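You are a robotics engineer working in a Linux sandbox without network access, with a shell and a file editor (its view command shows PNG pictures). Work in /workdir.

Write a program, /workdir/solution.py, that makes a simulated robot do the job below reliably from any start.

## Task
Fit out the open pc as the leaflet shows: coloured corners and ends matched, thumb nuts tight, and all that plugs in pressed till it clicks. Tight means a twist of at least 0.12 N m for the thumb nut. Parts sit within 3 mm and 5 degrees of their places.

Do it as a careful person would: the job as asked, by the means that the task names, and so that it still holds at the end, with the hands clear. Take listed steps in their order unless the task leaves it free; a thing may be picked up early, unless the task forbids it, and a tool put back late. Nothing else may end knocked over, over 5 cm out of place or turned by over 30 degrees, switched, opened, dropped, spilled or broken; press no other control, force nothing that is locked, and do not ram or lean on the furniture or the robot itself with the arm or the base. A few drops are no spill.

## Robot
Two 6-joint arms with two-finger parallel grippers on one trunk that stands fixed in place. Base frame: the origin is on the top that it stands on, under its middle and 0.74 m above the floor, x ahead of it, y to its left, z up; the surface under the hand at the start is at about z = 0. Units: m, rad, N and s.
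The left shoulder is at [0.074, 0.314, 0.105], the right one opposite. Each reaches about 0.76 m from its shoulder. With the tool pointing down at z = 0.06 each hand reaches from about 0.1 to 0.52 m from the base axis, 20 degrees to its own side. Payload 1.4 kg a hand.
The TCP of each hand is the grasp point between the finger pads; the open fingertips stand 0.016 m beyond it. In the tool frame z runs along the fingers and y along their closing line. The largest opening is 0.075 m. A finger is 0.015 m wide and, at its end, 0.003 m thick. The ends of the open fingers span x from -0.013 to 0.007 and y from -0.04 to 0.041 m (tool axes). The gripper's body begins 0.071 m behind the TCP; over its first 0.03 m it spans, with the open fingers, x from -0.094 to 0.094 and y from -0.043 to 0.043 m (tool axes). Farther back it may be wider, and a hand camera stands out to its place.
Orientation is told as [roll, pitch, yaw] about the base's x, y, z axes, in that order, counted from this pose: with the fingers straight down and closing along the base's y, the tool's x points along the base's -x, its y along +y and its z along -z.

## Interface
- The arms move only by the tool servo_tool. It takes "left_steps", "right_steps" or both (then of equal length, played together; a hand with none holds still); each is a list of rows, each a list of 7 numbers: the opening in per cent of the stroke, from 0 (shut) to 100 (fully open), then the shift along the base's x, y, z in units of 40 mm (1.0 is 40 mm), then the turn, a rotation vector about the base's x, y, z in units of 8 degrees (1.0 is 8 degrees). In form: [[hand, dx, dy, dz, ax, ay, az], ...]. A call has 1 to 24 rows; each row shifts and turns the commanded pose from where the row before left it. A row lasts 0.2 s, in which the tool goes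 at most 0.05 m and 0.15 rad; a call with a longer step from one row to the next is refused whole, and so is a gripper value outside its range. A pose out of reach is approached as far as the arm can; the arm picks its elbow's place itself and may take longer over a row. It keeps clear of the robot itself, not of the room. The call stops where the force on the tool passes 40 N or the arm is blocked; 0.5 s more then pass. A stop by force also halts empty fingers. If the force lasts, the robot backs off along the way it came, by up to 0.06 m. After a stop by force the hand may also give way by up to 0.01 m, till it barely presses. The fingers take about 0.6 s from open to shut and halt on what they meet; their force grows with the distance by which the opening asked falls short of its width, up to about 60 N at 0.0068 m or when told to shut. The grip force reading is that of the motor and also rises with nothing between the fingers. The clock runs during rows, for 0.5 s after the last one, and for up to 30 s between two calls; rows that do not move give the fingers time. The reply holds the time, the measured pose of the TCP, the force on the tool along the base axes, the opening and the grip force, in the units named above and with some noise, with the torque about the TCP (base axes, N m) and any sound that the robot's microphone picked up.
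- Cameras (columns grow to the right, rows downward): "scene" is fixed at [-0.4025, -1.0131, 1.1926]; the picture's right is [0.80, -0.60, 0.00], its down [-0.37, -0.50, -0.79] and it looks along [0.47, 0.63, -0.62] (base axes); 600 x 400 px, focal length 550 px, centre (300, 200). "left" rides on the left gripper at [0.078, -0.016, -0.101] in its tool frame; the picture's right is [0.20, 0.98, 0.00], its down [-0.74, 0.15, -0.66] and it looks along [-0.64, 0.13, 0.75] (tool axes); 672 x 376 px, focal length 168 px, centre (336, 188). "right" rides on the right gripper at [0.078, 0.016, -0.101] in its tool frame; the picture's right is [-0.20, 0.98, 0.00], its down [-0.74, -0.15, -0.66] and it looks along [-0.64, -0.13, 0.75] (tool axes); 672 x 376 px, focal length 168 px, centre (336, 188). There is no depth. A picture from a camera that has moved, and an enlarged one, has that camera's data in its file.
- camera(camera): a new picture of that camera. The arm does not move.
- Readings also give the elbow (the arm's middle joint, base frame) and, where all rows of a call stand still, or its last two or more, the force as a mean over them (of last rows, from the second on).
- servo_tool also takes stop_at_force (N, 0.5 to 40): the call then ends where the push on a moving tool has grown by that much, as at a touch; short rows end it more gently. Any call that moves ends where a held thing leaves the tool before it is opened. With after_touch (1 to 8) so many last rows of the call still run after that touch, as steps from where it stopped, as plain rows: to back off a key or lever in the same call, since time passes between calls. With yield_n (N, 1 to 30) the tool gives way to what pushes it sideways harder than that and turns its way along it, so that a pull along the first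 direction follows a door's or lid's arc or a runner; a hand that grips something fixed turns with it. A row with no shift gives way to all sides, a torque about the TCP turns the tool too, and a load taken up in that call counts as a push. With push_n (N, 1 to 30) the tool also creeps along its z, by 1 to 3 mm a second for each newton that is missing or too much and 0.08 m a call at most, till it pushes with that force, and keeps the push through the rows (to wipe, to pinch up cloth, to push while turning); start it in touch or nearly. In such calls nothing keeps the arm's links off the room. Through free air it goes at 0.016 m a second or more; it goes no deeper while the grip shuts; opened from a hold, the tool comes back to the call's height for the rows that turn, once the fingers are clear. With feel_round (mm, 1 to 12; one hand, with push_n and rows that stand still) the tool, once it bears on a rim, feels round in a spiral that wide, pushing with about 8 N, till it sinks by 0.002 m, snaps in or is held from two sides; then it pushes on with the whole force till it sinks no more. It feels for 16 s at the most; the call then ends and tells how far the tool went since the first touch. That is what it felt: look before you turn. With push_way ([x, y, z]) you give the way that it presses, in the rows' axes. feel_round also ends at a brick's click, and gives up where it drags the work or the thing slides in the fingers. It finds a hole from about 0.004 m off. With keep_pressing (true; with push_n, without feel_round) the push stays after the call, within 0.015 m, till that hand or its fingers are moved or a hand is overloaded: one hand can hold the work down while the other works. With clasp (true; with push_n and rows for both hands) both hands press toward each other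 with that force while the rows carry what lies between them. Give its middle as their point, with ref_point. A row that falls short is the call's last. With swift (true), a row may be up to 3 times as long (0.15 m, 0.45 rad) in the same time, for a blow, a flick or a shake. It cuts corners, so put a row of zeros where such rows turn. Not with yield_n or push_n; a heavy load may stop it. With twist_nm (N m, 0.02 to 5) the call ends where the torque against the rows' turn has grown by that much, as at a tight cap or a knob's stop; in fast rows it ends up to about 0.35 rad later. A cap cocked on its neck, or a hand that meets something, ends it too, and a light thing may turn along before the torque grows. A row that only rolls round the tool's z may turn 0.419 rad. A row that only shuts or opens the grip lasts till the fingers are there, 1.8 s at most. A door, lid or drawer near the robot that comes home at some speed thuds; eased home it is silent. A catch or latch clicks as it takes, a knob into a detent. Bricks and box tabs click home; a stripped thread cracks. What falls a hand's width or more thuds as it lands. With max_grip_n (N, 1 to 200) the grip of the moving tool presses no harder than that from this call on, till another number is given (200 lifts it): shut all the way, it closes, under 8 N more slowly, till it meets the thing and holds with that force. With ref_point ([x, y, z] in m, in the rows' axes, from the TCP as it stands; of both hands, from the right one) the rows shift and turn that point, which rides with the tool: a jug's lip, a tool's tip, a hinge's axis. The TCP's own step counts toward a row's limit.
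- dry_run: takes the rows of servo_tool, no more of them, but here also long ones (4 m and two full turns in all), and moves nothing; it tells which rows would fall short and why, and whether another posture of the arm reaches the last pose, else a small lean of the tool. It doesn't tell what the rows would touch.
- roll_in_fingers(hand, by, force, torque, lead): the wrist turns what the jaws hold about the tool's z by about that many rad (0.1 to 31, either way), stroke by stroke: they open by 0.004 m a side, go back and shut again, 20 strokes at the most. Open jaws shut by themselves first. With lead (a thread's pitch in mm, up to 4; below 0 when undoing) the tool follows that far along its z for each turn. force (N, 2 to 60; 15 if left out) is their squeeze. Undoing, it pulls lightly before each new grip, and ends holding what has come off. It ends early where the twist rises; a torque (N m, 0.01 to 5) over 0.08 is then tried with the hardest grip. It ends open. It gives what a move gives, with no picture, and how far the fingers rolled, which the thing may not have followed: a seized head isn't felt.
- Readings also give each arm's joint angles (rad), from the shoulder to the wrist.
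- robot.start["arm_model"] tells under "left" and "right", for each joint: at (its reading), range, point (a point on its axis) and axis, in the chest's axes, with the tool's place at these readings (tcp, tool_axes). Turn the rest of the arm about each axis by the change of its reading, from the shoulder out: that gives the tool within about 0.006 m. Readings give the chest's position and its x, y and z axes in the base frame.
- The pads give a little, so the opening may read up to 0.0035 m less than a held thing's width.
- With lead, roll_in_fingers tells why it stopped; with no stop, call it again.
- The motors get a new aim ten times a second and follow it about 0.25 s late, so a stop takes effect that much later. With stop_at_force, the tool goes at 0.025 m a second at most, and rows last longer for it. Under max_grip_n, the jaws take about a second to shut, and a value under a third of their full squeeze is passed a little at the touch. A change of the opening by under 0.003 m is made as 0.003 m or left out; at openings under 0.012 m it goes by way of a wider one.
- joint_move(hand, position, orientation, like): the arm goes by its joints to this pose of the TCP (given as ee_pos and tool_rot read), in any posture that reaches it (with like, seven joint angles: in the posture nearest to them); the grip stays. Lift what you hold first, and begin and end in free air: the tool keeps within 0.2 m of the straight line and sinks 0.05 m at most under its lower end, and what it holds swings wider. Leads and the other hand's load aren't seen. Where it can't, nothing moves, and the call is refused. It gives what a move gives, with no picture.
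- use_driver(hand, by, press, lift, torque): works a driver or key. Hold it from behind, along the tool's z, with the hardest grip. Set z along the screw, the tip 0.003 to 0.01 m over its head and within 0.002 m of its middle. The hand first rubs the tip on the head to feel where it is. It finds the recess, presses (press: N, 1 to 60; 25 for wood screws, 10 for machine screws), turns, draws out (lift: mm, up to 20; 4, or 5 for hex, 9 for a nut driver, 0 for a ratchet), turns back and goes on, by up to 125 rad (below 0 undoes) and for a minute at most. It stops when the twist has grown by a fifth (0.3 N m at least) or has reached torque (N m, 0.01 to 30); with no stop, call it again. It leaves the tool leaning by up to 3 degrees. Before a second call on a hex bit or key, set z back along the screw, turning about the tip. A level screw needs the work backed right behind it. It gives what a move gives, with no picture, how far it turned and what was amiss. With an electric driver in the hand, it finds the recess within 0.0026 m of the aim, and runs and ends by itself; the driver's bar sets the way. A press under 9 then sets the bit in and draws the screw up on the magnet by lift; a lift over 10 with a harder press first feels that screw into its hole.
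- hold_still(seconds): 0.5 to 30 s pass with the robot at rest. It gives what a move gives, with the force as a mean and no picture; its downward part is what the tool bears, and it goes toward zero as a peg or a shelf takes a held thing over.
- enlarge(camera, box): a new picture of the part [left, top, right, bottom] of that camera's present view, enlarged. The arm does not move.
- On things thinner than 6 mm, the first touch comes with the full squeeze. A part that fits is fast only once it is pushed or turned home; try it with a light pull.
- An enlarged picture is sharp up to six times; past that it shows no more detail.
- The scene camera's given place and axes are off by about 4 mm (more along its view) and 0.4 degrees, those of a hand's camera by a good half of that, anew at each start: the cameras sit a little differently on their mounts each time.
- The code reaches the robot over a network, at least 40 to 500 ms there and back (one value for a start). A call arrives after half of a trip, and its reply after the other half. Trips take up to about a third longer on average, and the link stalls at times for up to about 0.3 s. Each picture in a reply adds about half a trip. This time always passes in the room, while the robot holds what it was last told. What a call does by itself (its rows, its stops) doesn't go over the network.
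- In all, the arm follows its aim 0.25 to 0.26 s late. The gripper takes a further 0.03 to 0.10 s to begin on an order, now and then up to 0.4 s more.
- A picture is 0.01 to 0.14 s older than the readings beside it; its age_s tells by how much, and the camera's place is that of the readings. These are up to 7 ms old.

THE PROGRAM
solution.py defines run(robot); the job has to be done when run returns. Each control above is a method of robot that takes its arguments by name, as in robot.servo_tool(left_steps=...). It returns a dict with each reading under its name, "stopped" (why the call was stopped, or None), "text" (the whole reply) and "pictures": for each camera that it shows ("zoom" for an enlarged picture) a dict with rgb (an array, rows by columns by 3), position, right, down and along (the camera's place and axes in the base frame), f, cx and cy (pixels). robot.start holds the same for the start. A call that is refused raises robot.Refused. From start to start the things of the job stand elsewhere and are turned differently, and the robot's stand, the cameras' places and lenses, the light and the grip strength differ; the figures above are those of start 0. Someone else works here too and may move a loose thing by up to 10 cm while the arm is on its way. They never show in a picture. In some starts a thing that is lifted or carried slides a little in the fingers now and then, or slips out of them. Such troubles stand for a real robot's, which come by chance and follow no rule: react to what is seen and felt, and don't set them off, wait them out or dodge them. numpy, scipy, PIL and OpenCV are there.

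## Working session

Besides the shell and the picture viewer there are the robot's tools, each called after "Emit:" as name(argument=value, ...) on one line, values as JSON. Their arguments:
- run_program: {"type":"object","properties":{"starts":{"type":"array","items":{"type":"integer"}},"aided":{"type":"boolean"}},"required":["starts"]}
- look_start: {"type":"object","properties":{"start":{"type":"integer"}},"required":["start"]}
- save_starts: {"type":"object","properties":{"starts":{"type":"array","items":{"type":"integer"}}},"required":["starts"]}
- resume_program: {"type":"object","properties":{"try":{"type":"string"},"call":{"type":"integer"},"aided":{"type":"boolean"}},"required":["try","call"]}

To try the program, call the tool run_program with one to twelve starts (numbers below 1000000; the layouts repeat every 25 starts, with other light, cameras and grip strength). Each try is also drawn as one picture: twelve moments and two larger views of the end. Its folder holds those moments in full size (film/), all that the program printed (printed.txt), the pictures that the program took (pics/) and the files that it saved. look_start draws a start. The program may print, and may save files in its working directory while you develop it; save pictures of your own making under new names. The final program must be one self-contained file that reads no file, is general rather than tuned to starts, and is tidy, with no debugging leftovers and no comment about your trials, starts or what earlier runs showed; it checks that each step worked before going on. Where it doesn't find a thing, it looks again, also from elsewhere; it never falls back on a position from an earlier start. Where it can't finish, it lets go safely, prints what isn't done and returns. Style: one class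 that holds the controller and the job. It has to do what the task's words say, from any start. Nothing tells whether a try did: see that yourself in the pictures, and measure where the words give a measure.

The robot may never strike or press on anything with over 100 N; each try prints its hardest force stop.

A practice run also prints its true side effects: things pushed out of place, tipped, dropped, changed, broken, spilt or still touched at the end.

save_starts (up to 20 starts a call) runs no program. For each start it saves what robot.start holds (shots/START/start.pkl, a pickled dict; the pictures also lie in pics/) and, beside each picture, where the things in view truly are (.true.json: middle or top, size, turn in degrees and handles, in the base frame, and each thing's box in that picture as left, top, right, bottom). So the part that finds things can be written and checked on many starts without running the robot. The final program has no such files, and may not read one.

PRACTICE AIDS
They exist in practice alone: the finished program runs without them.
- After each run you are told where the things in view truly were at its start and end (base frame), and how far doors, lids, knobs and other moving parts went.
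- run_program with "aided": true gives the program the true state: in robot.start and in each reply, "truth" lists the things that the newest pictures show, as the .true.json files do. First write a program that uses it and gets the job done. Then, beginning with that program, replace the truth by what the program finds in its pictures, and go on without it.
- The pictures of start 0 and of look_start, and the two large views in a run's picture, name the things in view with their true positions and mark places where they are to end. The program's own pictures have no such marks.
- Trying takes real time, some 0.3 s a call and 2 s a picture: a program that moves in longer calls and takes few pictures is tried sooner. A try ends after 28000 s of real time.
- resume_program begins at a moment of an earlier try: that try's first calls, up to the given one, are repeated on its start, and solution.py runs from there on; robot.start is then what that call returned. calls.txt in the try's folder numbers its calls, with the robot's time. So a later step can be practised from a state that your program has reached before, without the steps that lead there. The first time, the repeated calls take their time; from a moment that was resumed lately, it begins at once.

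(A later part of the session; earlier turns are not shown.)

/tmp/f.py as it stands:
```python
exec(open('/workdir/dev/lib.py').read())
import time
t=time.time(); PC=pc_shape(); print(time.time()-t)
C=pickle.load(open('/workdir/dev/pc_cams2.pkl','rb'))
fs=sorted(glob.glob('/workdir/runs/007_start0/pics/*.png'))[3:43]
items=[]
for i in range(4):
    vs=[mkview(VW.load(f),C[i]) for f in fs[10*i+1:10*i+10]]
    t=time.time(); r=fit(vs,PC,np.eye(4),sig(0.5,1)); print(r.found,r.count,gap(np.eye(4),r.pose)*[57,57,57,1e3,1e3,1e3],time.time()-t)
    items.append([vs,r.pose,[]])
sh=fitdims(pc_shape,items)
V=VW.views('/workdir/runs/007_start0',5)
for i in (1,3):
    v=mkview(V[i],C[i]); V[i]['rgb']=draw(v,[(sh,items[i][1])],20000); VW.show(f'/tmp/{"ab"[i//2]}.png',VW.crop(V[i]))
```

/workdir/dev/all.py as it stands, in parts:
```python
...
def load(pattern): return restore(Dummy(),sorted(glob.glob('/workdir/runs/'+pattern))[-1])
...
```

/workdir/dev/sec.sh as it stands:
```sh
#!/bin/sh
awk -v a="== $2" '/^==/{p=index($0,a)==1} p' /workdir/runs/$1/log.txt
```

```bash
cd /workdir; ls runs/032_start5 | grep -v "^v\|^state" | head; head -c 1500 runs/032_start5/calls.txt; echo; sed -n 400,440p runs/032_start5/calls.txt | cut -c1-200; tail -3 runs/032_start5/log.txt; for s in 0 1 4 6 8; do tail -1 runs/032_start$s/log.txt; done
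```

```text
calls.txt
film
film.png
log.txt
map.png
pics
printed.txt
solution.py
1 3.2 s servo_tool
2 4.1 s joint_move
3 5.8 s hold_still
4 6.0 s camera
5 8.0 s servo_tool
6 8.9 s joint_move
7 10.6 s hold_still
8 10.9 s camera
9 13.1 s servo_tool
10 13.3 s enlarge
11 13.7 s enlarge
12 16.1 s servo_tool
13 16.3 s enlarge
14 16.7 s enlarge
15 19.1 s servo_tool
16 19.3 s enlarge
17 19.7 s enlarge
18 23.1 s servo_tool
19 25.2 s servo_tool
20 25.5 s enlarge
21 25.8 s enlarge
22 28.2 s servo_tool
23 28.4 s enlarge
24 28.8 s enlarge
25 31.2 s servo_tool
26 31.4 s enlarge
27 31.8 s enlarge
28 35.2 s servo_tool
29 40.7 s servo_tool
30 40.9 s enlarge
31 41.7 s enlarge
32 44.1 s servo_tool
33 44.4 s enlarge
34 47.7 s servo_tool
35 47.9 s enlarge
36 51.6 s servo_tool
37 51.9 s enlarge
38 52.2 s enlarge
39 55.0 s servo_tool
40 55.3 s enlarge
41 58.1 s servo_tool
42 58.3 s enlarge
43 62.0 s servo_tool
44 62.2 s enlarge
45 62.5 s enlarge
46 64.9 s servo_tool
47 65.2 s enlarge
48 68.3 s servo_tool
49 68.5 s enlarge
50 71.4 s servo_tool
51 71.6 s enlarge
52 72.0 s enlarge
53 75.4 s servo_tool
54 79.2 s servo_tool
55 79.4 s enlarge
56 79.8 s enlarge
57 82.9 s servo_tool
58 83.1 s enlarge
59 86.9 s servo_tool
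60 87.1 s enlarge
61 90.4 s servo_tool
62 90.6 s enlarge
63 91.0 s enlarge
64 94.0 s servo_tool
65 94.2 s enlarge
66 100.3 s servo_tool
67 102.4 s servo_tool
68 102.7 s enlarge
69 105.5 s servo_tool
70 105.7 s enlarge
71 106.1 s enlarge
72 108.8 s servo_tool
73 109.0 s enlarge
74 112.2 s servo_tool
75 112.4 s enlarge
76 116.3 s servo_tool
77 116.5 s enlarge
78 116.9 s 
400 779.7 s servo_tool
401 781.8 s servo_tool
402 783.9 s servo_tool
403 786.0 s servo_tool
404 787.1 s servo_tool
405 788.0 s servo_tool
406 792.6 s servo_tool
407 794.5 s servo_tool
408 795.6 s servo_tool
409 798.7 s servo_tool
410 800.8 s servo_tool
411 803.0 s servo_tool
412 804.1 s servo_tool
413 805.0 s servo_tool
414 810.3 s servo_tool
415 812.2 s servo_tool
416 813.4 s servo_tool
417 816.5 s servo_tool
418 818.6 s servo_tool
419 819.7 s servo_tool
420 820.6 s servo_tool
421 825.9 s servo_tool
422 827.8 s servo_tool
423 829.0 s servo_tool
424 832.1 s servo_tool
425 834.2 s servo_tool
426 836.3 s servo_tool
427 837.5 s servo_tool
428 838.4 s servo_tool
429 843.3 s servo_tool
430 845.3 s servo_tool
431 846.4 s servo_tool
432 849.5 s servo_tool
433 851.6 s servo_tool
434 853.7 s servo_tool
435 854.8 s servo_tool
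436 855.8 s servo_tool
437 860.3 s servo_tool
438 862.2 s servo_tool
439 863.3 s servo_tool
440 866.4 s servo_tool
[3247]    register right found 0.47 [-0.2  0.1  0.2] [1.7 7.8 0.8]
[3247] seated power supply views 2 found 0.74 [-0.3  0.2 -0.1  0.1 -0.1 -0.2]
RESULT 0.0:57 1.0:66 2.0:328 2.1:290 2.2:246/1 2.3:FAIL 3.0:229/1 4.0:51 5.0:74 6.0:252 6.1:106 7.0:494/2 8.0:85 9.0:202/2 9.1:279/3 10.0:246/5 calls 3254 time 6545 cpu 170 MB 332
RESULT 0.0:49 1.0:107/2 2.0:272 2.1:247 2.2:217 2.3:227/1 3.0:FAIL 4.0:57 5.0:69 6.0:FAIL 6.1:FAIL 7.0:143/2 8.0:FAIL 9.0:FAIL 9.1:426/1 10.0:FAIL calls 6943 time 14250 cpu 405 MB 332
RESULT 0.0:59 1.0:59 2.0:385 2.1:596/1 2.2:257 2.3:FAIL 3.0:62/1 4.0:42 5.0:74 6.0:1258/7 6.1:FAIL 7.0:419/1 8.0:64 9.0:323/5 9.1:FAIL 10.0:FAIL calls 4911 time 9834 cpu 267 MB 346
RESULT 0.0:159 1.0:61 2.0:290 2.1:226 2.2:235 2.3:336/2 3.0:95 4.0:52 5.0:63 6.0:FAIL 6.1:1279/5 7.0:116 8.0:400/5 9.0:60 9.1:FAIL 10.0:FAIL calls 5350 time 9900 cpu 261 MB 343
RESULT 0.0:48 1.0:63 2.0:382 2.1:361 2.2:283/1 2.3:FAIL 3.0:77 4.0:FAIL 5.0:79 6.0:105 6.1:208 7.0:FAIL 8.0:FAIL 9.0:FAIL 9.1:FAIL 10.0:FAIL calls 3083 time 5553 cpu 203 MB 342
```

```bash
cd /workdir; grep -h "STOPPED\|HEARD" runs/032_start*/log.txt | sed 's/^\[[0-9]*\] //' | sed 's/[0-9.]\+/N/g' | sort | uniq -c | sort -rn; grep -n "left the tool" runs/032_start*/log.txt | cut -c1-170
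```

```text
     40 STOPPED stopped in row N (left hand): the arm was blocked; the commanded pose is now the measured one
     21 STOPPED stopped in row N (left hand): the force on the tool passed its limit at N N (the readings are from after the stop); the commanded pose is now the measured one
     10 STOPPED stopped in row N (right hand): the arm was blocked; the commanded pose is now the measured one
      5 STOPPED stopped in row N (left hand): the held thing left the tool; the commanded pose is now the measured one
      5 HEARD pop
      3 STOPPED stopped in row N (right hand): the force on the tool passed its limit at N N (the readings are from after the stop); the commanded pose is now the measured one
      2 STOPPED stopped in row N (right hand): the held thing left the tool; the commanded pose is now the measured one
runs/032_start0/log.txt:28:[184] STOPPED stopped in row 4 (left hand): the held thing left the tool; the commanded pose is now the measured one
runs/032_start0/log.txt:29:Trying again: the left arm was held up: stopped in row 4 (left hand): the held thing left the tool; the commanded pose is now the measured one.
runs/032_start0/log.txt:1698:[6198] STOPPED stopped in row 6 (right hand): the held thing left the tool; the commanded pose is now the measured one
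runs/032_start0/log.txt:1699:Trying again: the right arm was held up: stopped in row 6 (right hand): the held thing left the tool; the commanded pose is now the measured 
runs/032_start1/log.txt:1360:[4762] STOPPED stopped in row 9 (right hand): the held thing left the tool; the commanded pose is now the measured one
runs/032_start1/log.txt:1361:Trying again: the right arm was held up: stopped in row 9 (right hand): the held thing left the tool; the commanded pose is now the measured 
runs/032_start4/log.txt:395:[1638] STOPPED stopped in row 6 (left hand): the held thing left the tool; the commanded pose is now the measured one
runs/032_start4/log.txt:396:Trying again: the left arm was held up: stopped in row 6 (left hand): the held thing left the tool; the commanded pose is now the measured one
runs/032_start4/log.txt:1251:[4549] STOPPED stopped in row 6 (left hand): the held thing left the tool; the commanded pose is now the measured one
runs/032_start4/log.txt:1252:Trying again: the left arm was held up: stopped in row 6 (left hand): the held thing left the tool; the commanded pose is now the measured on
runs/032_start4/log.txt:1408:[5032] STOPPED stopped in row 5 (left hand): the held thing left the tool; the commanded pose is now the measured one
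runs/032_start4/log.txt:1409:Trying again: the left arm was held up: stopped in row 5 (left hand): the held thing left the tool; the commanded pose is now the measured on
runs/032_start5/log.txt:872:[3109] STOPPED stopped in row 5 (left hand): the held thing left the tool; the commanded pose is now the measured one
runs/032_start5/log.txt:873:Trying again: the left arm was held up: stopped in row 5 (left hand): the held thing left the tool; the commanded pose is now the measured one
```

```bash
cd /workdir; for x in 0:28 0:1698 1:1360 4:395 4:1251 4:1408 5:872; do s=${x%:*}; l=${x#*:}; echo "--- start $s"; sed -n "$((l-6)),$((l+8))p" runs/032_start$s/log.txt | grep -v register | cut -c1-170; done
```

```text
--- start 0
[167] seated processor views 2 found 0.29 [-1.4 -0.1  0.3 -0.5 -0.2  0.2]
== 1.0 large heat sink
[167] plan large heat sink holds [4, 12] ends [0.3 1.4] cost 1.3 left insert
[174] inspect large heat sink found 0.58 look 0.57 [ 0.3  0.5  0.3 -2.6 -1.1  4. ] at [ 409.  -107.4    2.3]
[183] load large heat sink views 1 found 0.54 width 55.5 [-0.2 -1.2  0.1  1.4  0.2 -1.5]
[183] plan large heat sink holds [1, 0] ends [0.3 1.4] cost 0.6 left insert
[184] STOPPED stopped in row 4 (left hand): the held thing left the tool; the commanded pose is now the measured one
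Trying again: the left arm was held up: stopped in row 4 (left hand): the held thing left the tool; the commanded pose is now the measured one.
Trying again: the large heat sink slipped out of the fingers.
[211] look_around large heat sink 0.14 [ 394.5 -124.7   -0.1] up [-0.  0.  1.] merit 0.55
[211] plan large heat sink holds [4, 12] ends [0.4 1.5] cost 2.3 left insert
[218] inspect large heat sink found 0.61 look 0.51 [ 0.2  0.3 -0.1 -2.7 -2.5  2.1] at [ 397.9 -123.2    2. ]
[218] plan large heat sink holds [4, 12] ends [0.5 1.5] cost 3.0 left insert
[222] inspect large heat sink found 0.61 look 0.50 [-0.2 -0.2  0.1  2.4 -0.3  1.7] at [ 398.1 -122.6    1.8]
[238] load large heat sink views 1 found 0.63 width 55.5 [ 0.1 -0.1 -0.   0.7 -0.5 -2.9]
--- start 0
[6180] seated disk drive views 2 found 0.44 [ 1.  -0.1 -0.5 -0.8  1.5  0.5]
== 10.0 power supply
[6180] plan power supply holds [0, 12] ends [0.7 0.8] cost 5.0 right set_down
[6187] inspect power supply found 0.69 look 0.41 [-0.2  0.3  0.6  1.5 -2.   1. ] at [ 497.9 -115.8   -2. ]
[6197] load power supply views 1 found 0.57 width 49.8 [-0.2  0.1 -0.2 -0.1 -0.6 -1.1]
[6197] plan power supply holds [0, 1] ends [0.7 0.8] cost 4.3 right set_down
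[6198] STOPPED stopped in row 6 (right hand): the held thing left the tool; the commanded pose is now the measured one
Trying again: the right arm was held up: stopped in row 6 (right hand): the held thing left the tool; the commanded pose is now the measured one.
Trying again: the power supply slipped out of the fingers.
[6225] look_around power supply 0.14 [ 401.2 -103.4   57.3] up [-0.1 -0.1 -1. ] merit 0.32
[6225] plan power supply holds [0, 12] ends [1.1 1.3] cost 6.6 right hand_over
[6231] inspect power supply found 0.59 look 0.38 [-3.8  3.8 -1.8 -0.6 -2.7  4.4] at [ 398.4 -104.6   53.2]
[6231] plan power supply holds [0, 12] ends [1.2 1.1] cost 7.2 right hand_over
[6235] inspect power supply found 0.55 look 0.32 [ 0.1 -0.1  0.1  1.7  0.9  2.5] at [ 399.2 -104.8   52.8]
[6245] load power supply views 1 found 0.34 width 49.8 [ 1.2  4.9 -1.8 -0.1 -0.1  6.1]
--- start 1
[4738] load disk drive views 1 found 0.06 width 10.4 [ 1.3  9.8  1.3 -3.  -2.  -2.1]
[4741] offer found 0.06 [ 0.7  0.2  0.1 -2.8  0.1 -4.9]
[4745] offer found 0.13 [ 0.4  0.1  0.2 -0.7  3.1 -0.7]
[4752] closed width 0.0 for 9.4
Trying again: the fingers missed the disk drive.
[4760] plan disk drive holds [0, 1] ends [inf 2.2] cost 10.8 right hand_over
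[4762] STOPPED stopped in row 9 (right hand): the held thing left the tool; the commanded pose is now the measured one
Trying again: the right arm was held up: stopped in row 9 (right hand): the held thing left the tool; the commanded pose is now the measured one.
Trying again: the disk drive slipped out of the fingers.
[4790] look_around disk drive 0.14 [214.   73.5  93.2] up [ 0.3 -0.  -1. ] merit 0.18
[4790] plan disk drive holds [7, 6] ends [inf 2.5] cost 8.1 left hand_over
[4796] inspect disk drive found 0.36 look 0.39 [  48.5    7.4 -171.7   16.7    3.4    5.9] at [196.2  76.5  92.4]
[4796] plan disk drive holds [12, 11] ends [inf 2.4] cost 8.2 left hand_over
[4801] inspect disk drive found 0.22 look 0.38 [ 4.9  0.3 -2.8 -2.2  4.4 -0.6] at [194.1  72.2  93.4]
[4801] plan disk drive holds [11, 12] ends [inf 2.4] cost 8.2 left hand_over
--- start 4
[1635] seated case fan views 2 found 0.61 [ 0.4 -0.1  0.4  0.4  0.5 -0.4]
== 6.0 memory module
[1635] plan memory module holds [12, 0] ends [1.1 3.5] cost 1.6 left insert
[1635] plan memory module holds [12, 0] ends [1.1 3.5] cost 1.6 left insert
[1638] STOPPED stopped in row 6 (left hand): the held thing left the tool; the commanded pose is now the measured one
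Trying again: the left arm was held up: stopped in row 6 (left hand): the held thing left the tool; the commanded pose is now the measured one.
[1644] plan memory module holds [12, 0] ends [1.2 4. ] cost 3.5 left insert
[1644] plan memory module holds [12, 0] ends [1.2 3.9] cost 3.2 left insert
[1648] inspect memory module found 0.55 look 0.50 [-0.3  0.2  0.1  0.9 -1.9 -1.2] at [266.3 422.3  10.3]
[1658] load memory module views 1 found 0.54 width 6.1 [ -3.4 -10.    1.3  -0.3   0.3   0.2]
[1658] plan memory module holds [1, 0] ends [1.5 3.6] cost 10.1 left hand_over
[1665] load memory module views 2 found 0.49 width 6.1 [ 0.3  7.  -1.  -0.4 -0.5  1.5]
--- start 4
[4535] seated network card views 2 found 0.26 [-0.1  0.1 -0.2 -1.1 -0.1  1. ]
== 8.0 graphics card
[4535] plan graphics card holds [12, 0] ends [0.4 2.7] cost 0.8 left insert
[4540] inspect graphics card found 0.54 look 0.42 [-0.   0.7 -0.4 -1.5  0.3  1.5] at [411.2 430.1  10.3]
[4549] STOPPED stopped in row 6 (left hand): the held thing left the tool; the commanded pose is now the measured one
Trying again: the left arm was held up: stopped in row 6 (left hand): the held thing left the tool; the commanded pose is now the measured one.
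Trying again: the graphics card slipped out of the fingers.
[4574] look_around graphics card 0.14 [392.9 423.   43.4] up [ 1.   0.3 -0.1] merit 0.29
[4574] plan graphics card holds [12, 0] ends [0.6 3.3] cost 8.5 left hand_over
[4579] inspect graphics card found 0.62 look 0.46 [-6.2  5.4  9.9 -7.5  4.3 -3.1] at [395.7 429.7  37.7]
[4579] plan graphics card holds [12, 0] ends [1.  3.3] cost 8.9 left hand_over
[4583] inspect graphics card found 0.56 look 0.58 [-2.2 -1.4  5.  -7.9 -3.7 -3.7] at [399.  428.   32.1]
[4583] plan graphics card holds [12, 0] ends [0.5 2.8] cost 8.9 left hand_over
--- start 4
[5018] load disk drive views 1 found 0.69 width 9.1 [-0.3 -0.3  0.1 -0.6 -0.2  0.4]
[5018] plan disk drive holds [1, 0] ends [0.6 0.8] cost 9.2 left hand_over
Trying again: no clear way for the left arm.
[5024] plan disk drive holds [1, 0] ends [0.7 0.9] cost 9.4 left hand_over
Trying again: no clear way for the left arm.
[5030] plan disk drive holds [1, 0] ends [0.8 0.9] cost 9.4 left hand_over
[5032] STOPPED stopped in row 5 (left hand): the held thing left the tool; the commanded pose is now the measured one
Trying again: the left arm was held up: stopped in row 5 (left hand): the held thing left the tool; the commanded pose is now the measured one.
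Trying again: the disk drive slipped out of the fingers.
[5057] look_around disk drive 0.14 nothing
[5078] look_around disk drive 0.25 [468.5 244.   70. ] up [-0.6  0.8  0. ] merit 0.21
[5078] plan disk drive holds [0, 0] ends [0.8 2.1] cost inf
[5088] look_around disk drive 0.1 nothing
Trying again: no way was found to fit the disk drive.
[5093] plan disk drive holds [0, 0] ends [0.9 2.3] cost inf
--- start 5
Trying again: the seat of the power supply could not be made out.
[3077] plan power supply holds [0, 1] ends [1.  5.2] cost 4.8 right set_down
[3082] load power supply views 1 found 0.59 width 49.8 [-0.1 -1.4 -0.1  0.   0.  -0. ]
[3095] plan power supply holds [12, 12] ends [1.6 5.8] cost 2.5 left insert
[3100] inspect power supply found 0.80 look 0.45 [ 0.1  0.2  0.1 -1.3 -1.  -0.1] at [146.3  -5.2  -0.9]
[3109] STOPPED stopped in row 5 (left hand): the held thing left the tool; the commanded pose is now the measured one
Trying again: the left arm was held up: stopped in row 5 (left hand): the held thing left the tool; the commanded pose is now the measured one.
Trying again: the power supply slipped out of the fingers.
[3137] look_around power supply 0.14 [143.7   1.4  54. ] up [ 0. -0. -1.] merit 0.36
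[3137] plan power supply holds [12, 12] ends [0.9 5.8] cost 7.4 right hand_over
[3142] inspect power supply found 0.62 look 0.30 [179.9  -0.1   0.5  -8.8   0.6  55.6] at [139.2   8.9  -1.6]
[3142] plan power supply holds [12, 12] ends [0.8 6.7] cost 5.1 right set_down
Trying again: no clear way for the right arm.
[3149] plan power supply holds [12, 12] ends [1.1 5.2] cost 6.1 right set_down
```

```bash
cd /workdir; for f in pf pf2 pf3 t det; do echo "## $f"; head -c 1300 dev/$f.py; echo; done; ls runs/019* runs/020* -d; ls runs/020_start2 | head; ls shots; grep -h "^pc" runs/032*/log.txt | cut -c1-30; du -sh runs; df -h /workdir | tail -1
```

```text
## pf
exec(open('/workdir/dev/lib.py').read())
R8='/workdir/runs/008_start0/pics/%03d_zoom.png'
def P(x,y,z,yaw,R=None): return pose(rot_z(yaw*DEG)@(np.eye(3) if R is None else R),(x,y,z))
def cen(shape,M):
    c=(shape.low+shape.high)/2; return M@pose(None,-c)
SETS=dict(processor=(processor_shape,P(.266,-.085,.0225,-4),[6,9,13]),
 large=(large_sink_shape,P(.41,-.112,.0175,0),[16,20,24]),
 casefan=(case_fan_shape,P(.254,-.191,.036,-94),[27,31,35]),
 supply=(supply_shape,P(.524,-.192,.0275,87),[38,42,46,71,75,78]),
 nut=(nut_shape,P(.42,-.264,.0075,101,rot_y(83*DEG)),[49,53,57]),
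 small=(small_sink_shape,P(.383,-.207,.01,-1),[60,64,68]),
 fan=(cooler_fan_shape,P(.616,-.173,.0075,65),[71,75]),
 memory=(memory_shape,P(.256,.425,.029,-93),[83,87,91]),
 graphics=(graphics_shape,P(.352,.421,.043,-3),[94,98,102,105,119]),
 drive=(drive_shape,P(.4,.418,.046,-93),[109,112,116]),
 network=(network_shape,P(.573,.384,.0075,0,rot_z(98*DEG)@rot_y(-90*DEG)),[123,126,133]))
if __name__=='__main__':
  ims=[]
  for n in sys.argv[1:]:
    mk,M,ids=SETS[n]; sh=mk(); M=cen(sh,M); items=[]
    for i in ids:
        v=mkview(VW.load(R8%i),white=(125,122,124) if i<80 else (100,105,112))
        r=fit([v],sh,M,sig(2.5,7),rounds=4); items.append([[v],r.pose,[]]); print(n,i,round(r.found,2),gap(M,r.pose)*[57,57,
## pf2
exec(open('/workdir/dev/sv.py').read())
def memory(p,_=None): return body(box("red",(-p.L,p.w),(-p.t,p.t),(p.z0,p.z1))+box("white",(p.w,p.L),(-p.t,p.t),(p.z0,p.z1))+box("yellow",(-60,60),(-.8,.8),(0,p.z0)))
def drive(p,_=None): return body(box("metal",(-p.L,p.L),(-p.t,p.t),(0,p.z0))+box("black",(-p.L,p.w),(-p.t,p.t),(p.z0,p.z1))+box("yellow",(p.w,p.L),(-p.t2,p.t2),(p.z0b,p.z1b)))
def fan(p,_=None):
    s=box("black",(-p.a,p.a),(-p.a,p.a),(0,p.h))+rod("any",0,0,[(p.h,p.r),(p.h+.05,p.r)],32)+rod("red",0,0,[(p.h,p.hub),(p.h+.1,p.hub)],24)
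    for i,j in SIGNS: s+=rod("any",p.c*i,p.c*j,[(p.h,p.hr),(p.h+.05,p.hr)],12)
    return body(s)
def supply(p,_=None):
    s=box("slate",(-p.a,p.a),(-p.b,p.b),(0,p.h))
    for k in range(10): s+=box("black",span((k-4.5)*p.d,p.w),(-p.l,p.l),(p.h,p.h+.1))
    s+=box("white",(-p.lx,p.lx),(-p.b-.1,p.b+.1),(p.z0,p.z1))
    return body(s)
def casefan(p,_=None): return body(box("black",(-p.a,p.a),(-p.b,p.b),(0,p.h))+rod("any",0,28,[(-p.b-.05,p.r),(p.b+.05,p.r)],32,1)+rod("white",0,28,[(-p.b-.1,p.hub),(p.b+.1,p.hub)],24,1))
S=dict(memory=('memory module',memory,dict(L=66,w=52,t=3.5,z0=7,z1=36),(0,180)),
 drive=('disk drive',drive,dict(L=50,t=5,z0=72,w=28,z1=75,t2=5.05,z0b=71.9,z1b=75.05),(0,180)),
 fan=('red cooler fan',fan,dict(a=28,h=15,r=26,hub=10,c=22
## pf3
exec(open('/workdir/dev/sv.py').read())
def foam(p,_=None):
    s=box("pink",(-135,135),(-80,80),(0,p.b))
    for x in (p.x0,p.x1,p.x2,p.x3): s+=box("pink",span(x,p.w),(-p.l,p.l),(p.b,p.h))
    for x in (p.x4,p.x5): s+=box("pink",span(x,p.w2),(-p.l2,p.l2),(p.b,p.h2))
    return body(s)
def mat(p,_=None):
    s=box("pink",(-100,100),(-50,50),(0,p.b))+box("pink",span(p.px,p.pa),span(p.py,p.pa),(p.b,20))+box("pink",span(p.fx,p.fa),span(p.fy,p.fb),(p.b,p.fh))
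    for k in range(4): s+=rod("white",p.x0+k*p.dx,p.y0,[(p.b,p.r),(p.ph,p.r)],8)
    return body(s)
def supply(p,_=None):
    s=box("slate",(-p.a,p.a),(-p.b,p.b),(0,p.h))
    for k in range(11): s+=box("black",span((k-5)*p.d,p.w),(-p.l,p.l),(p.h,p.h+.1))
    s+=box("white",(-p.lx,p.lx),(-p.b-.1,p.b+.1),(p.z0,p.z1))
    return body(s)
def graphics(p,_=None):
    return body(box("black",(-.8,.8),(p.y0,p.y1),(p.z0,p.z1))+box("purple",(p.cx,-.8),(p.c0,p.c1),(p.cz0,p.cz1))
      +box("metal",(p.bx0,p.bx1),(p.y1,p.y2),(p.bz0,p.bz1))+box("yellow",(-.8,.8),(-p.t,p.t),(0,p.z0))
      +rod("black",p.fy,p.fz,[(p.cx-.1,p.fr),(p.cx,p.fr)],24,0)+rod("metal",p.fy,p.fz,[(p.cx-.2,p.hr),(p.cx-.1,p.hr)],16,0))
def network(p,_=None):
    return body(box("green",(-.8,.8),(p.y0,p.y1),(p.z0,p.z1))+box("green",(p.cx,-.8),(p.c0,p.c1),(p.cz0,p.cz1))
    
## t
exec(open('/workdir/dev/lib.py').read())
import time
fs=sorted(glob.glob('runs/019_start1/pics/*zoom.png')); V=[mkview(VW.load(f)) for f in fs]
for v in V: v.rgb=v.rgb.astype(np.uint8)
W=[table_colour(V[:6]),table_colour(V[6:12])]; print(W)
pc=pc_shape(); P=pose(np.eye(3),[.368,-.14,0]); rnd=np.random.default_rng(0); ims=[]
for k,v in enumerate(V):
    v.white=W[0 if k<6 or 12<=k<26 else 1]
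    if k<26 and k not in (2,9,16,18) or k in(28,30,31,35,39): continue
    sp=about(inverse(v.pose)@P,doubt(3,14))+doubt(1,10)
    t0=time.time(); a=fit([v],pc,P,doubt(2.5,10),[],6,700); t1=time.time(); b=home_in(v,pc,P,sp,[],rnd)
    s=sketch(v,4); print(k,"%.2f %.2f look %.2f %.2f"%(a.found,b.found,*resemblance([s],pc,np.array([a.pose,b.pose]))),gap(P,b.pose)*np.repeat([1/DEG,1e3],3),'%.1f %.1f'%(t1-t0,time.time()-t1))

## det
exec(open('/workdir/dev/sv.py').read())
import time
RUNS=[r for r in RUNS if '/01'+r.split('/01')[-1][0] in('/012','/013')]
I=np.eye(3)[None]
def K(shape,marks,heights=(0,),leans=0,rests=I,count=1,doubles=()): return Record(swing=math.pi,shape=shape,marks=marks,heights=heights,leans=leans,rests=np.array(rests),count=count,doubles=doubles)
FL=[np.eye(3),spin(Y,-90*DEG),spin(Y,-90*DEG)]
KINDS={'slotted foam holder':K(rack_shape(),['pink'],doubles=(2,)),'pegged foam holder':K(mat_shape(),['pink'],doubles=(2,)),
'memory module':K(memory_shape(),['red'],(11,),count=2,doubles=(2,)),'disk drive':K(drive_shape(),['yellow'],(8,),count=2,doubles=(2,)),
'red cooler fan':K(cooler_fan_shape(),['red'],(0,8)),'small heat sink':K(small_sink_shape(),['blue'],(0,8),doubles=(1,)),'white case fan':K(case_fan_shape(),['black'],(8,)),
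'processor':K(processor_shape(),['yellow'],(20,),doubles=(1,2,3)),'large heat sink':K(large_sink_shape(),['metal'],(0,),doubles=(1,)),'power supply':K(supply_shape(),['slate','black']),
'graphics card':K(graphics_shape(),['black','purple','yellow'],(0,10),1,FL,doubles=(2,)),'network card':K(network_shape(),['green'],(0,10),1,FL,doubles=(1,2,3)),
'thumb nut':K(nut_shape(),['yellow'],(0,0,8),1,[spin(Y,83*DEG)],4,doubles=(2,))}
def prep(r):
    L=run_(r); vs=[getview(d) for
runs/019_start0
runs/019_start1
runs/019_start11
runs/019_start3
runs/020_start1
runs/020_start11
runs/020_start12
runs/020_start17
runs/020_start2
runs/020_start7
calls.txt
film
film.png
map.png
pics
printed.txt
solution.py
state_118_stock.pkl
state_118_views.pkl
0
1
10
11
12
13
14
15
16
17
18
19
2
3
4
5
6
7
8
9
pc [362.  124.3] red  0.38 mem
pc [ 354.4 -138.9] red  0.48 m
pc [367.7 177.3] red  0.37 mem
pc [365.1  72.3] red  0.54 mem
pc [362.7  23.7] red  0.51 mem
pc [366.1 -31.3] red  0.50 mem
3.0G	runs
/dev/vda        252G  4.6G   77G   6% /
```

```bash
cd /workdir; python3 - <<'E'
import json,glob
T=[]
for f in glob.glob('/workdir/shots/2/pics/*.true.json'):
    d=json.load(open(f)); print(f, list(d.keys()))
    T+=[t for t in d['things'] if not any(u['name']==t['name'] and u['centre']==t['centre'] for u in T)]
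for t in T: print({k:v for k,v in t.items() if k!='box'})
E
```

```text
/workdir/shots/2/pics/000_scene.true.json ['time_s', 'things']
/workdir/shots/2/pics/000_right.true.json ['time_s', 'things']
/workdir/shots/2/pics/000_left.true.json ['time_s', 'things']
{'name': 'large heat sink', 'centre': [0.401, -0.177, 0.018], 'size': [0.09, 0.09, 0.035], 'yaw': -83.0, 'tilt': 0, 'foot_top_z': [0.0, 0.035]}
{'name': 'white case fan', 'centre': [0.257, -0.26, 0.036], 'size': [0.056, 0.056, 0.015], 'yaw': -90.0, 'tilt': 90, 'foot_top_z': [0.008, 0.064]}
{'name': 'power supply', 'centre': [0.635, -0.216, 0.028], 'size': [0.05, 0.085, 0.055], 'yaw': -10.0, 'tilt': 0, 'foot_top_z': [0.0, 0.055]}
{'name': 'thumb nut', 'centre': [0.179, 0.059, 0.008], 'size': [0.017, 0.017, 0.038], 'yaw': -43.0, 'tilt': 83, 'foot_top_z': [-0.003, 0.018]}
{'name': 'thumb nut', 'centre': [0.121, -0.033, 0.008], 'size': [0.017, 0.017, 0.038], 'yaw': -115.0, 'tilt': 83, 'foot_top_z': [-0.003, 0.018]}
{'name': 'thumb nut', 'centre': [0.384, -0.319, 0.008], 'size': [0.017, 0.017, 0.038], 'yaw': -4.0, 'tilt': 83, 'foot_top_z': [-0.003, 0.018]}
{'name': 'thumb nut', 'centre': [0.496, -0.151, 0.008], 'size': [0.017, 0.017, 0.038], 'yaw': -138.0, 'tilt': 83, 'foot_top_z': [-0.003, 0.018]}
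{'name': 'red cooler fan', 'centre': [0.516, -0.278, 0.008], 'size': [0.056, 0.056, 0.015], 'yaw': 139.0, 'tilt': 0, 'foot_top_z': [0.0, 0.015]}
{'name': 'memory module', 'centre': [0.257, 0.367, 0.029], 'size': [0.132, 0.007, 0.036], 'yaw': -97.0, 'tilt': 0, 'foot_top_z': [0.011, 0.047]}
{'name': 'memory module', 'centre': [0.301, 0.362, 0.029], 'size': [0.132, 0.007, 0.036], 'yaw': -97.0, 'tilt': 0, 'foot_top_z': [0.011, 0.047]}
{'name': 'graphics card', 'centre': [0.512, 0.139, 0.008], 'size': [0.133, 0.018, 0.065], 'yaw': 89.0, 'tilt': 90, 'foot_top_z': [-0.001, 0.018]}
{'name': 'network card', 'centre': [0.198, 0.318, 0.006], 'size': [0.076, 0.018, 0.057], 'yaw': 78.0, 'tilt': 90, 'foot_top_z': [-0.006, 0.018]}
{'name': 'disk drive', 'centre': [0.444, 0.344, 0.046], 'size': [0.1, 0.01, 0.075], 'yaw': -97.0, 'tilt': 0, 'foot_top_z': [0.009, 0.083]}
{'name': 'disk drive', 'centre': [0.489, 0.338, 0.046], 'size': [0.1, 0.01, 0.075], 'yaw': -97.0, 'tilt': 0, 'foot_top_z': [0.009, 0.083]}
{'name': 'slotted foam holder', 'centre': [0.374, 0.353, 0.014], 'size': [0.16, 0.27, 0.028], 'yaw': -97.0, 'tilt': 0, 'foot_top_z': [0.0, 0.028]}
{'name': 'plus key cap', 'centre': [0.424, -0.381, 0.006], 'size': [0.018, 0.037, 0.012], 'yaw': -82.0, 'tilt': 0, 'foot_top_z': [0.0, 0.012]}
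```

```bash
cd /workdir; grep -h "strokes\|tightened" runs/032*/log.txt | cut -c1-60 | paste - - | head -40; dev/sec.sh 032_start5 2.1 | cut -c1-150 | head -70
```

```text
[344] strokes left tilt 16 run 13	[541] tightened: left -0.5 stops 2
[625] strokes left tilt 16 run 19	[788] tightened: left -0.3 stops 2
[864] strokes left tilt 8 run 18	[1005] tightened: left -0.3 stops 2
[1080] strokes left tilt 0 run 19	[1232] tightened: left -0.0 stops 2
[401] strokes right tilt 24 run 12	[614] tightened: left -0.7 stops 2
[850] strokes right tilt 0 run 7	[1210] tightened: left -0.0 stops 2
[1319] strokes right tilt 0 run 19	[1467] tightened: left -0.4 stops 2
[421] strokes left tilt 8 run 13	[623] tightened: left -1.8 stops 2
[700] strokes left tilt 8 run 19	[849] tightened: left -0.3 stops 2
[938] strokes left tilt 8 run 17	[1083] tightened: left -0.5 stops 2
[1248] strokes left tilt 8 run 14	[1420] tightened: left 0.0 stops 2
[330] strokes left tilt 0 run 9	[564] tightened: left -0.2 stops 2
[674] strokes left tilt 16 run 13	[853] tightened: left -0.1 stops 2
[945] strokes left tilt 0 run 19	[1100] tightened: left -0.1 stops 2
[334] strokes left tilt 16 run 9	[604] tightened: left -0.2 stops 2
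[776] strokes left tilt 16 run 12	[966] tightened: left -0.2 stops 2
[1096] strokes left tilt 0 run 19	[1249] tightened: left -1.4 stops 2
[1469] strokes right tilt 16 run 16	[305] strokes left tilt 40 run 6
[730] tightened: left -0.1 stops 2	[812] strokes left tilt 40 run 5
[1352] tightened: left 0.0 stops 2	[1472] strokes left tilt 0 run 19
[1620] tightened: left -0.1 stops 2	
== 2.1 thumb nut
[569] plan thumb nut holds [0, 0] ends [0.4 1.1] cost inf
[569] plan thumb nut holds [12, 4] ends [0.4 1.1] cost 8.1 left hand_over
[569] plan thumb nut holds [0, 0] ends [0.4 1.1] cost inf
[574] inspect thumb nut found 0.58 look 0.52 [ 0.4  1.3 -0.   0.7  0.5 -1.8] at [188.7   0.5   4.3]
[585] load thumb nut views 1 found 0.60 width 9.9 [-0.1  1.3  0.3 -1.9  0.2  1.3]
[585] plan thumb nut holds [1, 0] ends [0.4 1.1] cost 6.8 left hand_over
[591]    register right found 0.54 [-0.   0.1  0.4] [-0.2  1.5 -1. ]
[591] load thumb nut views 2 found 0.52 width 9.6 [-0.   0.4 -0.4  0.8 -0.1 -1.2]
[595] offer found 0.54 [ 0.2  0.2 -0.  -0.2  1.4 -1.1]
[599] offer found 0.55 [-0.2  0.1 -0.  -0.3  0.7 -0.7]
[608] load thumb nut views 1 found 0.65 width 15.5 [-0.4  5.6  0.3 -1.9  0.1  2.1]
[608] plan thumb nut holds [0, 1] ends [0.4 1.1] cost 1.6 right insert
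[614]    register right found 0.47 [-0.1 -0.  -0. ] [ 0.6  0.7 -0.7]
[615]    register left found 0.46 [-0.2  0.  -0.2] [ 0.7 -1.3 -0.7]
[615] load thumb nut views 2 found 0.37 width 15.5 [ 0.2 -4.8 -0.3  2.3  0.4 -3.3]
[618]    register right found 0.47 [-0.2 -0.1 -0.1] [ 0.8  0.5 -1. ]
[619]    register left found 0.47 [-0.2  0.1 -0.2] [ 0.8 -1.4 -0.8]
[619] load thumb nut views 2 found 0.42 width 15.5 [ 0.1 -0.7 -0.1  0.2  0.1 -0.2]
[637] touch [-0.5  0.1  0.1 -0.1 -1.6  8.4] height 8.5
[638]    register right found 0.43 [ 0.1 -0.2 -0.1] [1.  1.8 1.1]
[639]    register left found 0.41 [-0.2  0.  -0.2] [ 0.6 -1.7 -0.6]
[639] load thumb nut views 2 found 0.36 width 15.5 [ 0.1 -0.1 -0.1  0.   0.   0. ]
[639]   seen [-0.9  0.2 -0.   0.3 -2.9 10.5] height 10.6
[664] touch [ 0.  -0.1  0.   0.2 -0.2  5. ] height 5.0
[665]    register right found 0.45 [-0.1 -0.2 -0.1] [0.7 0.9 0.6]
[666]    register left found 0.41 [-0.2  0.  -0.2] [ 0.4 -1.9 -0.6]
[666] load thumb nut views 2 found 0.32 width 15.5 [ 0.2 -0.6 -0.2  0.2 -0.1 -0.3]
[666]   seen [-0.4  0.3  0.  -0.2  0.8  4.7] height 4.7
[668]    press 8 moved [-0.6 -1.3 -2.6] F [-0.8 -0.9  7.5]
[668] pressed 8 F [-0.8 -0.9  7.5] silent
[673]    register right found 0.48 [-0.1 -0.  -0.1] [ 0.9  0.  -0.7]
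[674]    register left found 0.43 [-0.2  0.1 -0.3] [ 0.2 -2.  -0.5]
[674] seated thumb nut views 2 found 0.44 [-0.6  0.  -0.1 -0.1 -0.1  4.8]
[674] strokes left tilt 16 run 13
[679]    register left found 0.61 [0.3 0.  0.1] [ 0.3 -0.9 -0.2]
[686] stroke 120 tq 40.0 F [ 0.6 -0.2  2.7] [-0.6 -1.1 -1.5] 
[696] stroke 120 tq 80.0 F [-2.9  0.   1.9] [-0.3 -0.9  0.3] 
[705] stroke 120 tq -30.0 F [-3.3 -0.1  1. ] [-0.4 -1.6 -0.9] 
[715] stroke 120 tq -10.0 F [-3.5  0.7  1. ] [-0.7 -1.4 -3.8] 
[724] stroke 120 tq 10.0 F [-1.9 -0.2  1.5] [-0.4 -1.1 -1.7] 
[731] stroke 120 tq 10.0 F [-2.8  0.6  1.9] [-0.9 -1.7 -0.7] 
[739] stroke 120 tq -10.0 F [-1.9  0.5  1.2] [-0.7 -1.2 -2.3] 
[748] stroke 120 tq -10.0 F [-5.3  3.   1.4] [-1.1 -2.2 -0.8] 
[756] stroke 120 tq 10.0 F [-2.1  1.3  3.2] [-0.7 -1.8 -1. ] 
[765] stroke 120 tq 60.0 F [-3.3  0.7  2.6] [-0.6 -1.5 -1. ] 
[773] stroke 120 tq 0.0 F [-3.   1.4  3.7] [-0.6 -1.2 -2.4] 
[781] stroke 120 tq 50.0 F [-2.4  0.6  1.9] [-0.8 -1.4 -1.7] 
[790] stroke 120 tq -10.0 F [-4.3  0.7  2.3] [-0.4 -0.8 -1.3] 
[798] stroke 119 tq 60.0 F [-1.4  0.2  2.9] [-0.6 -0.9 -1.8] 
[808] stroke 120 tq 80.0 F [-1.8  0.9  3.9] [-0.8 -0.7  0.7] 
[816] stroke 120 tq 10.0 F [-2.7  1.8  1.4] [-0.8 -1.4 -2.7] 
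[825] stroke 120 tq 20.0 F [-3.8  1.3  3.4] [-0.7 -1.6 -1.3] 
[834] stroke 119 tq 130.0 F [ 0.2 -0.1  5.5] [-0.7 -0.2 -1. ] 
[843] stroke 16 tq -90.0 F [-0.4 -1.1 -0.1] [-0.5 -0.9 -0.2] stopped in row 4 (left hand): the torque grew by the amount asked; the commanded pose is 
[850] stroke 3 tq -80.0 F [-0.2  0.4 -0.3] [-0.1 -0.1  1.2] stopped in row 3 (left hand): the torque grew by the amount asked; the commanded pose is n
[853] tightened: left -0.1 stops 2
[858]    register left found 0.58 [ 0.3  0.1 -0.1] [ 0.  -1.4 -0.2]
[859]    register right found 0.42 [-0.1  0.1 -0.4] [ 0.2 -0.6 -0.2]
[859] seated thumb nut views 2 found 0.54 [-0.2  0.5 -0.  -0.1 -0.3 -0.6]
```

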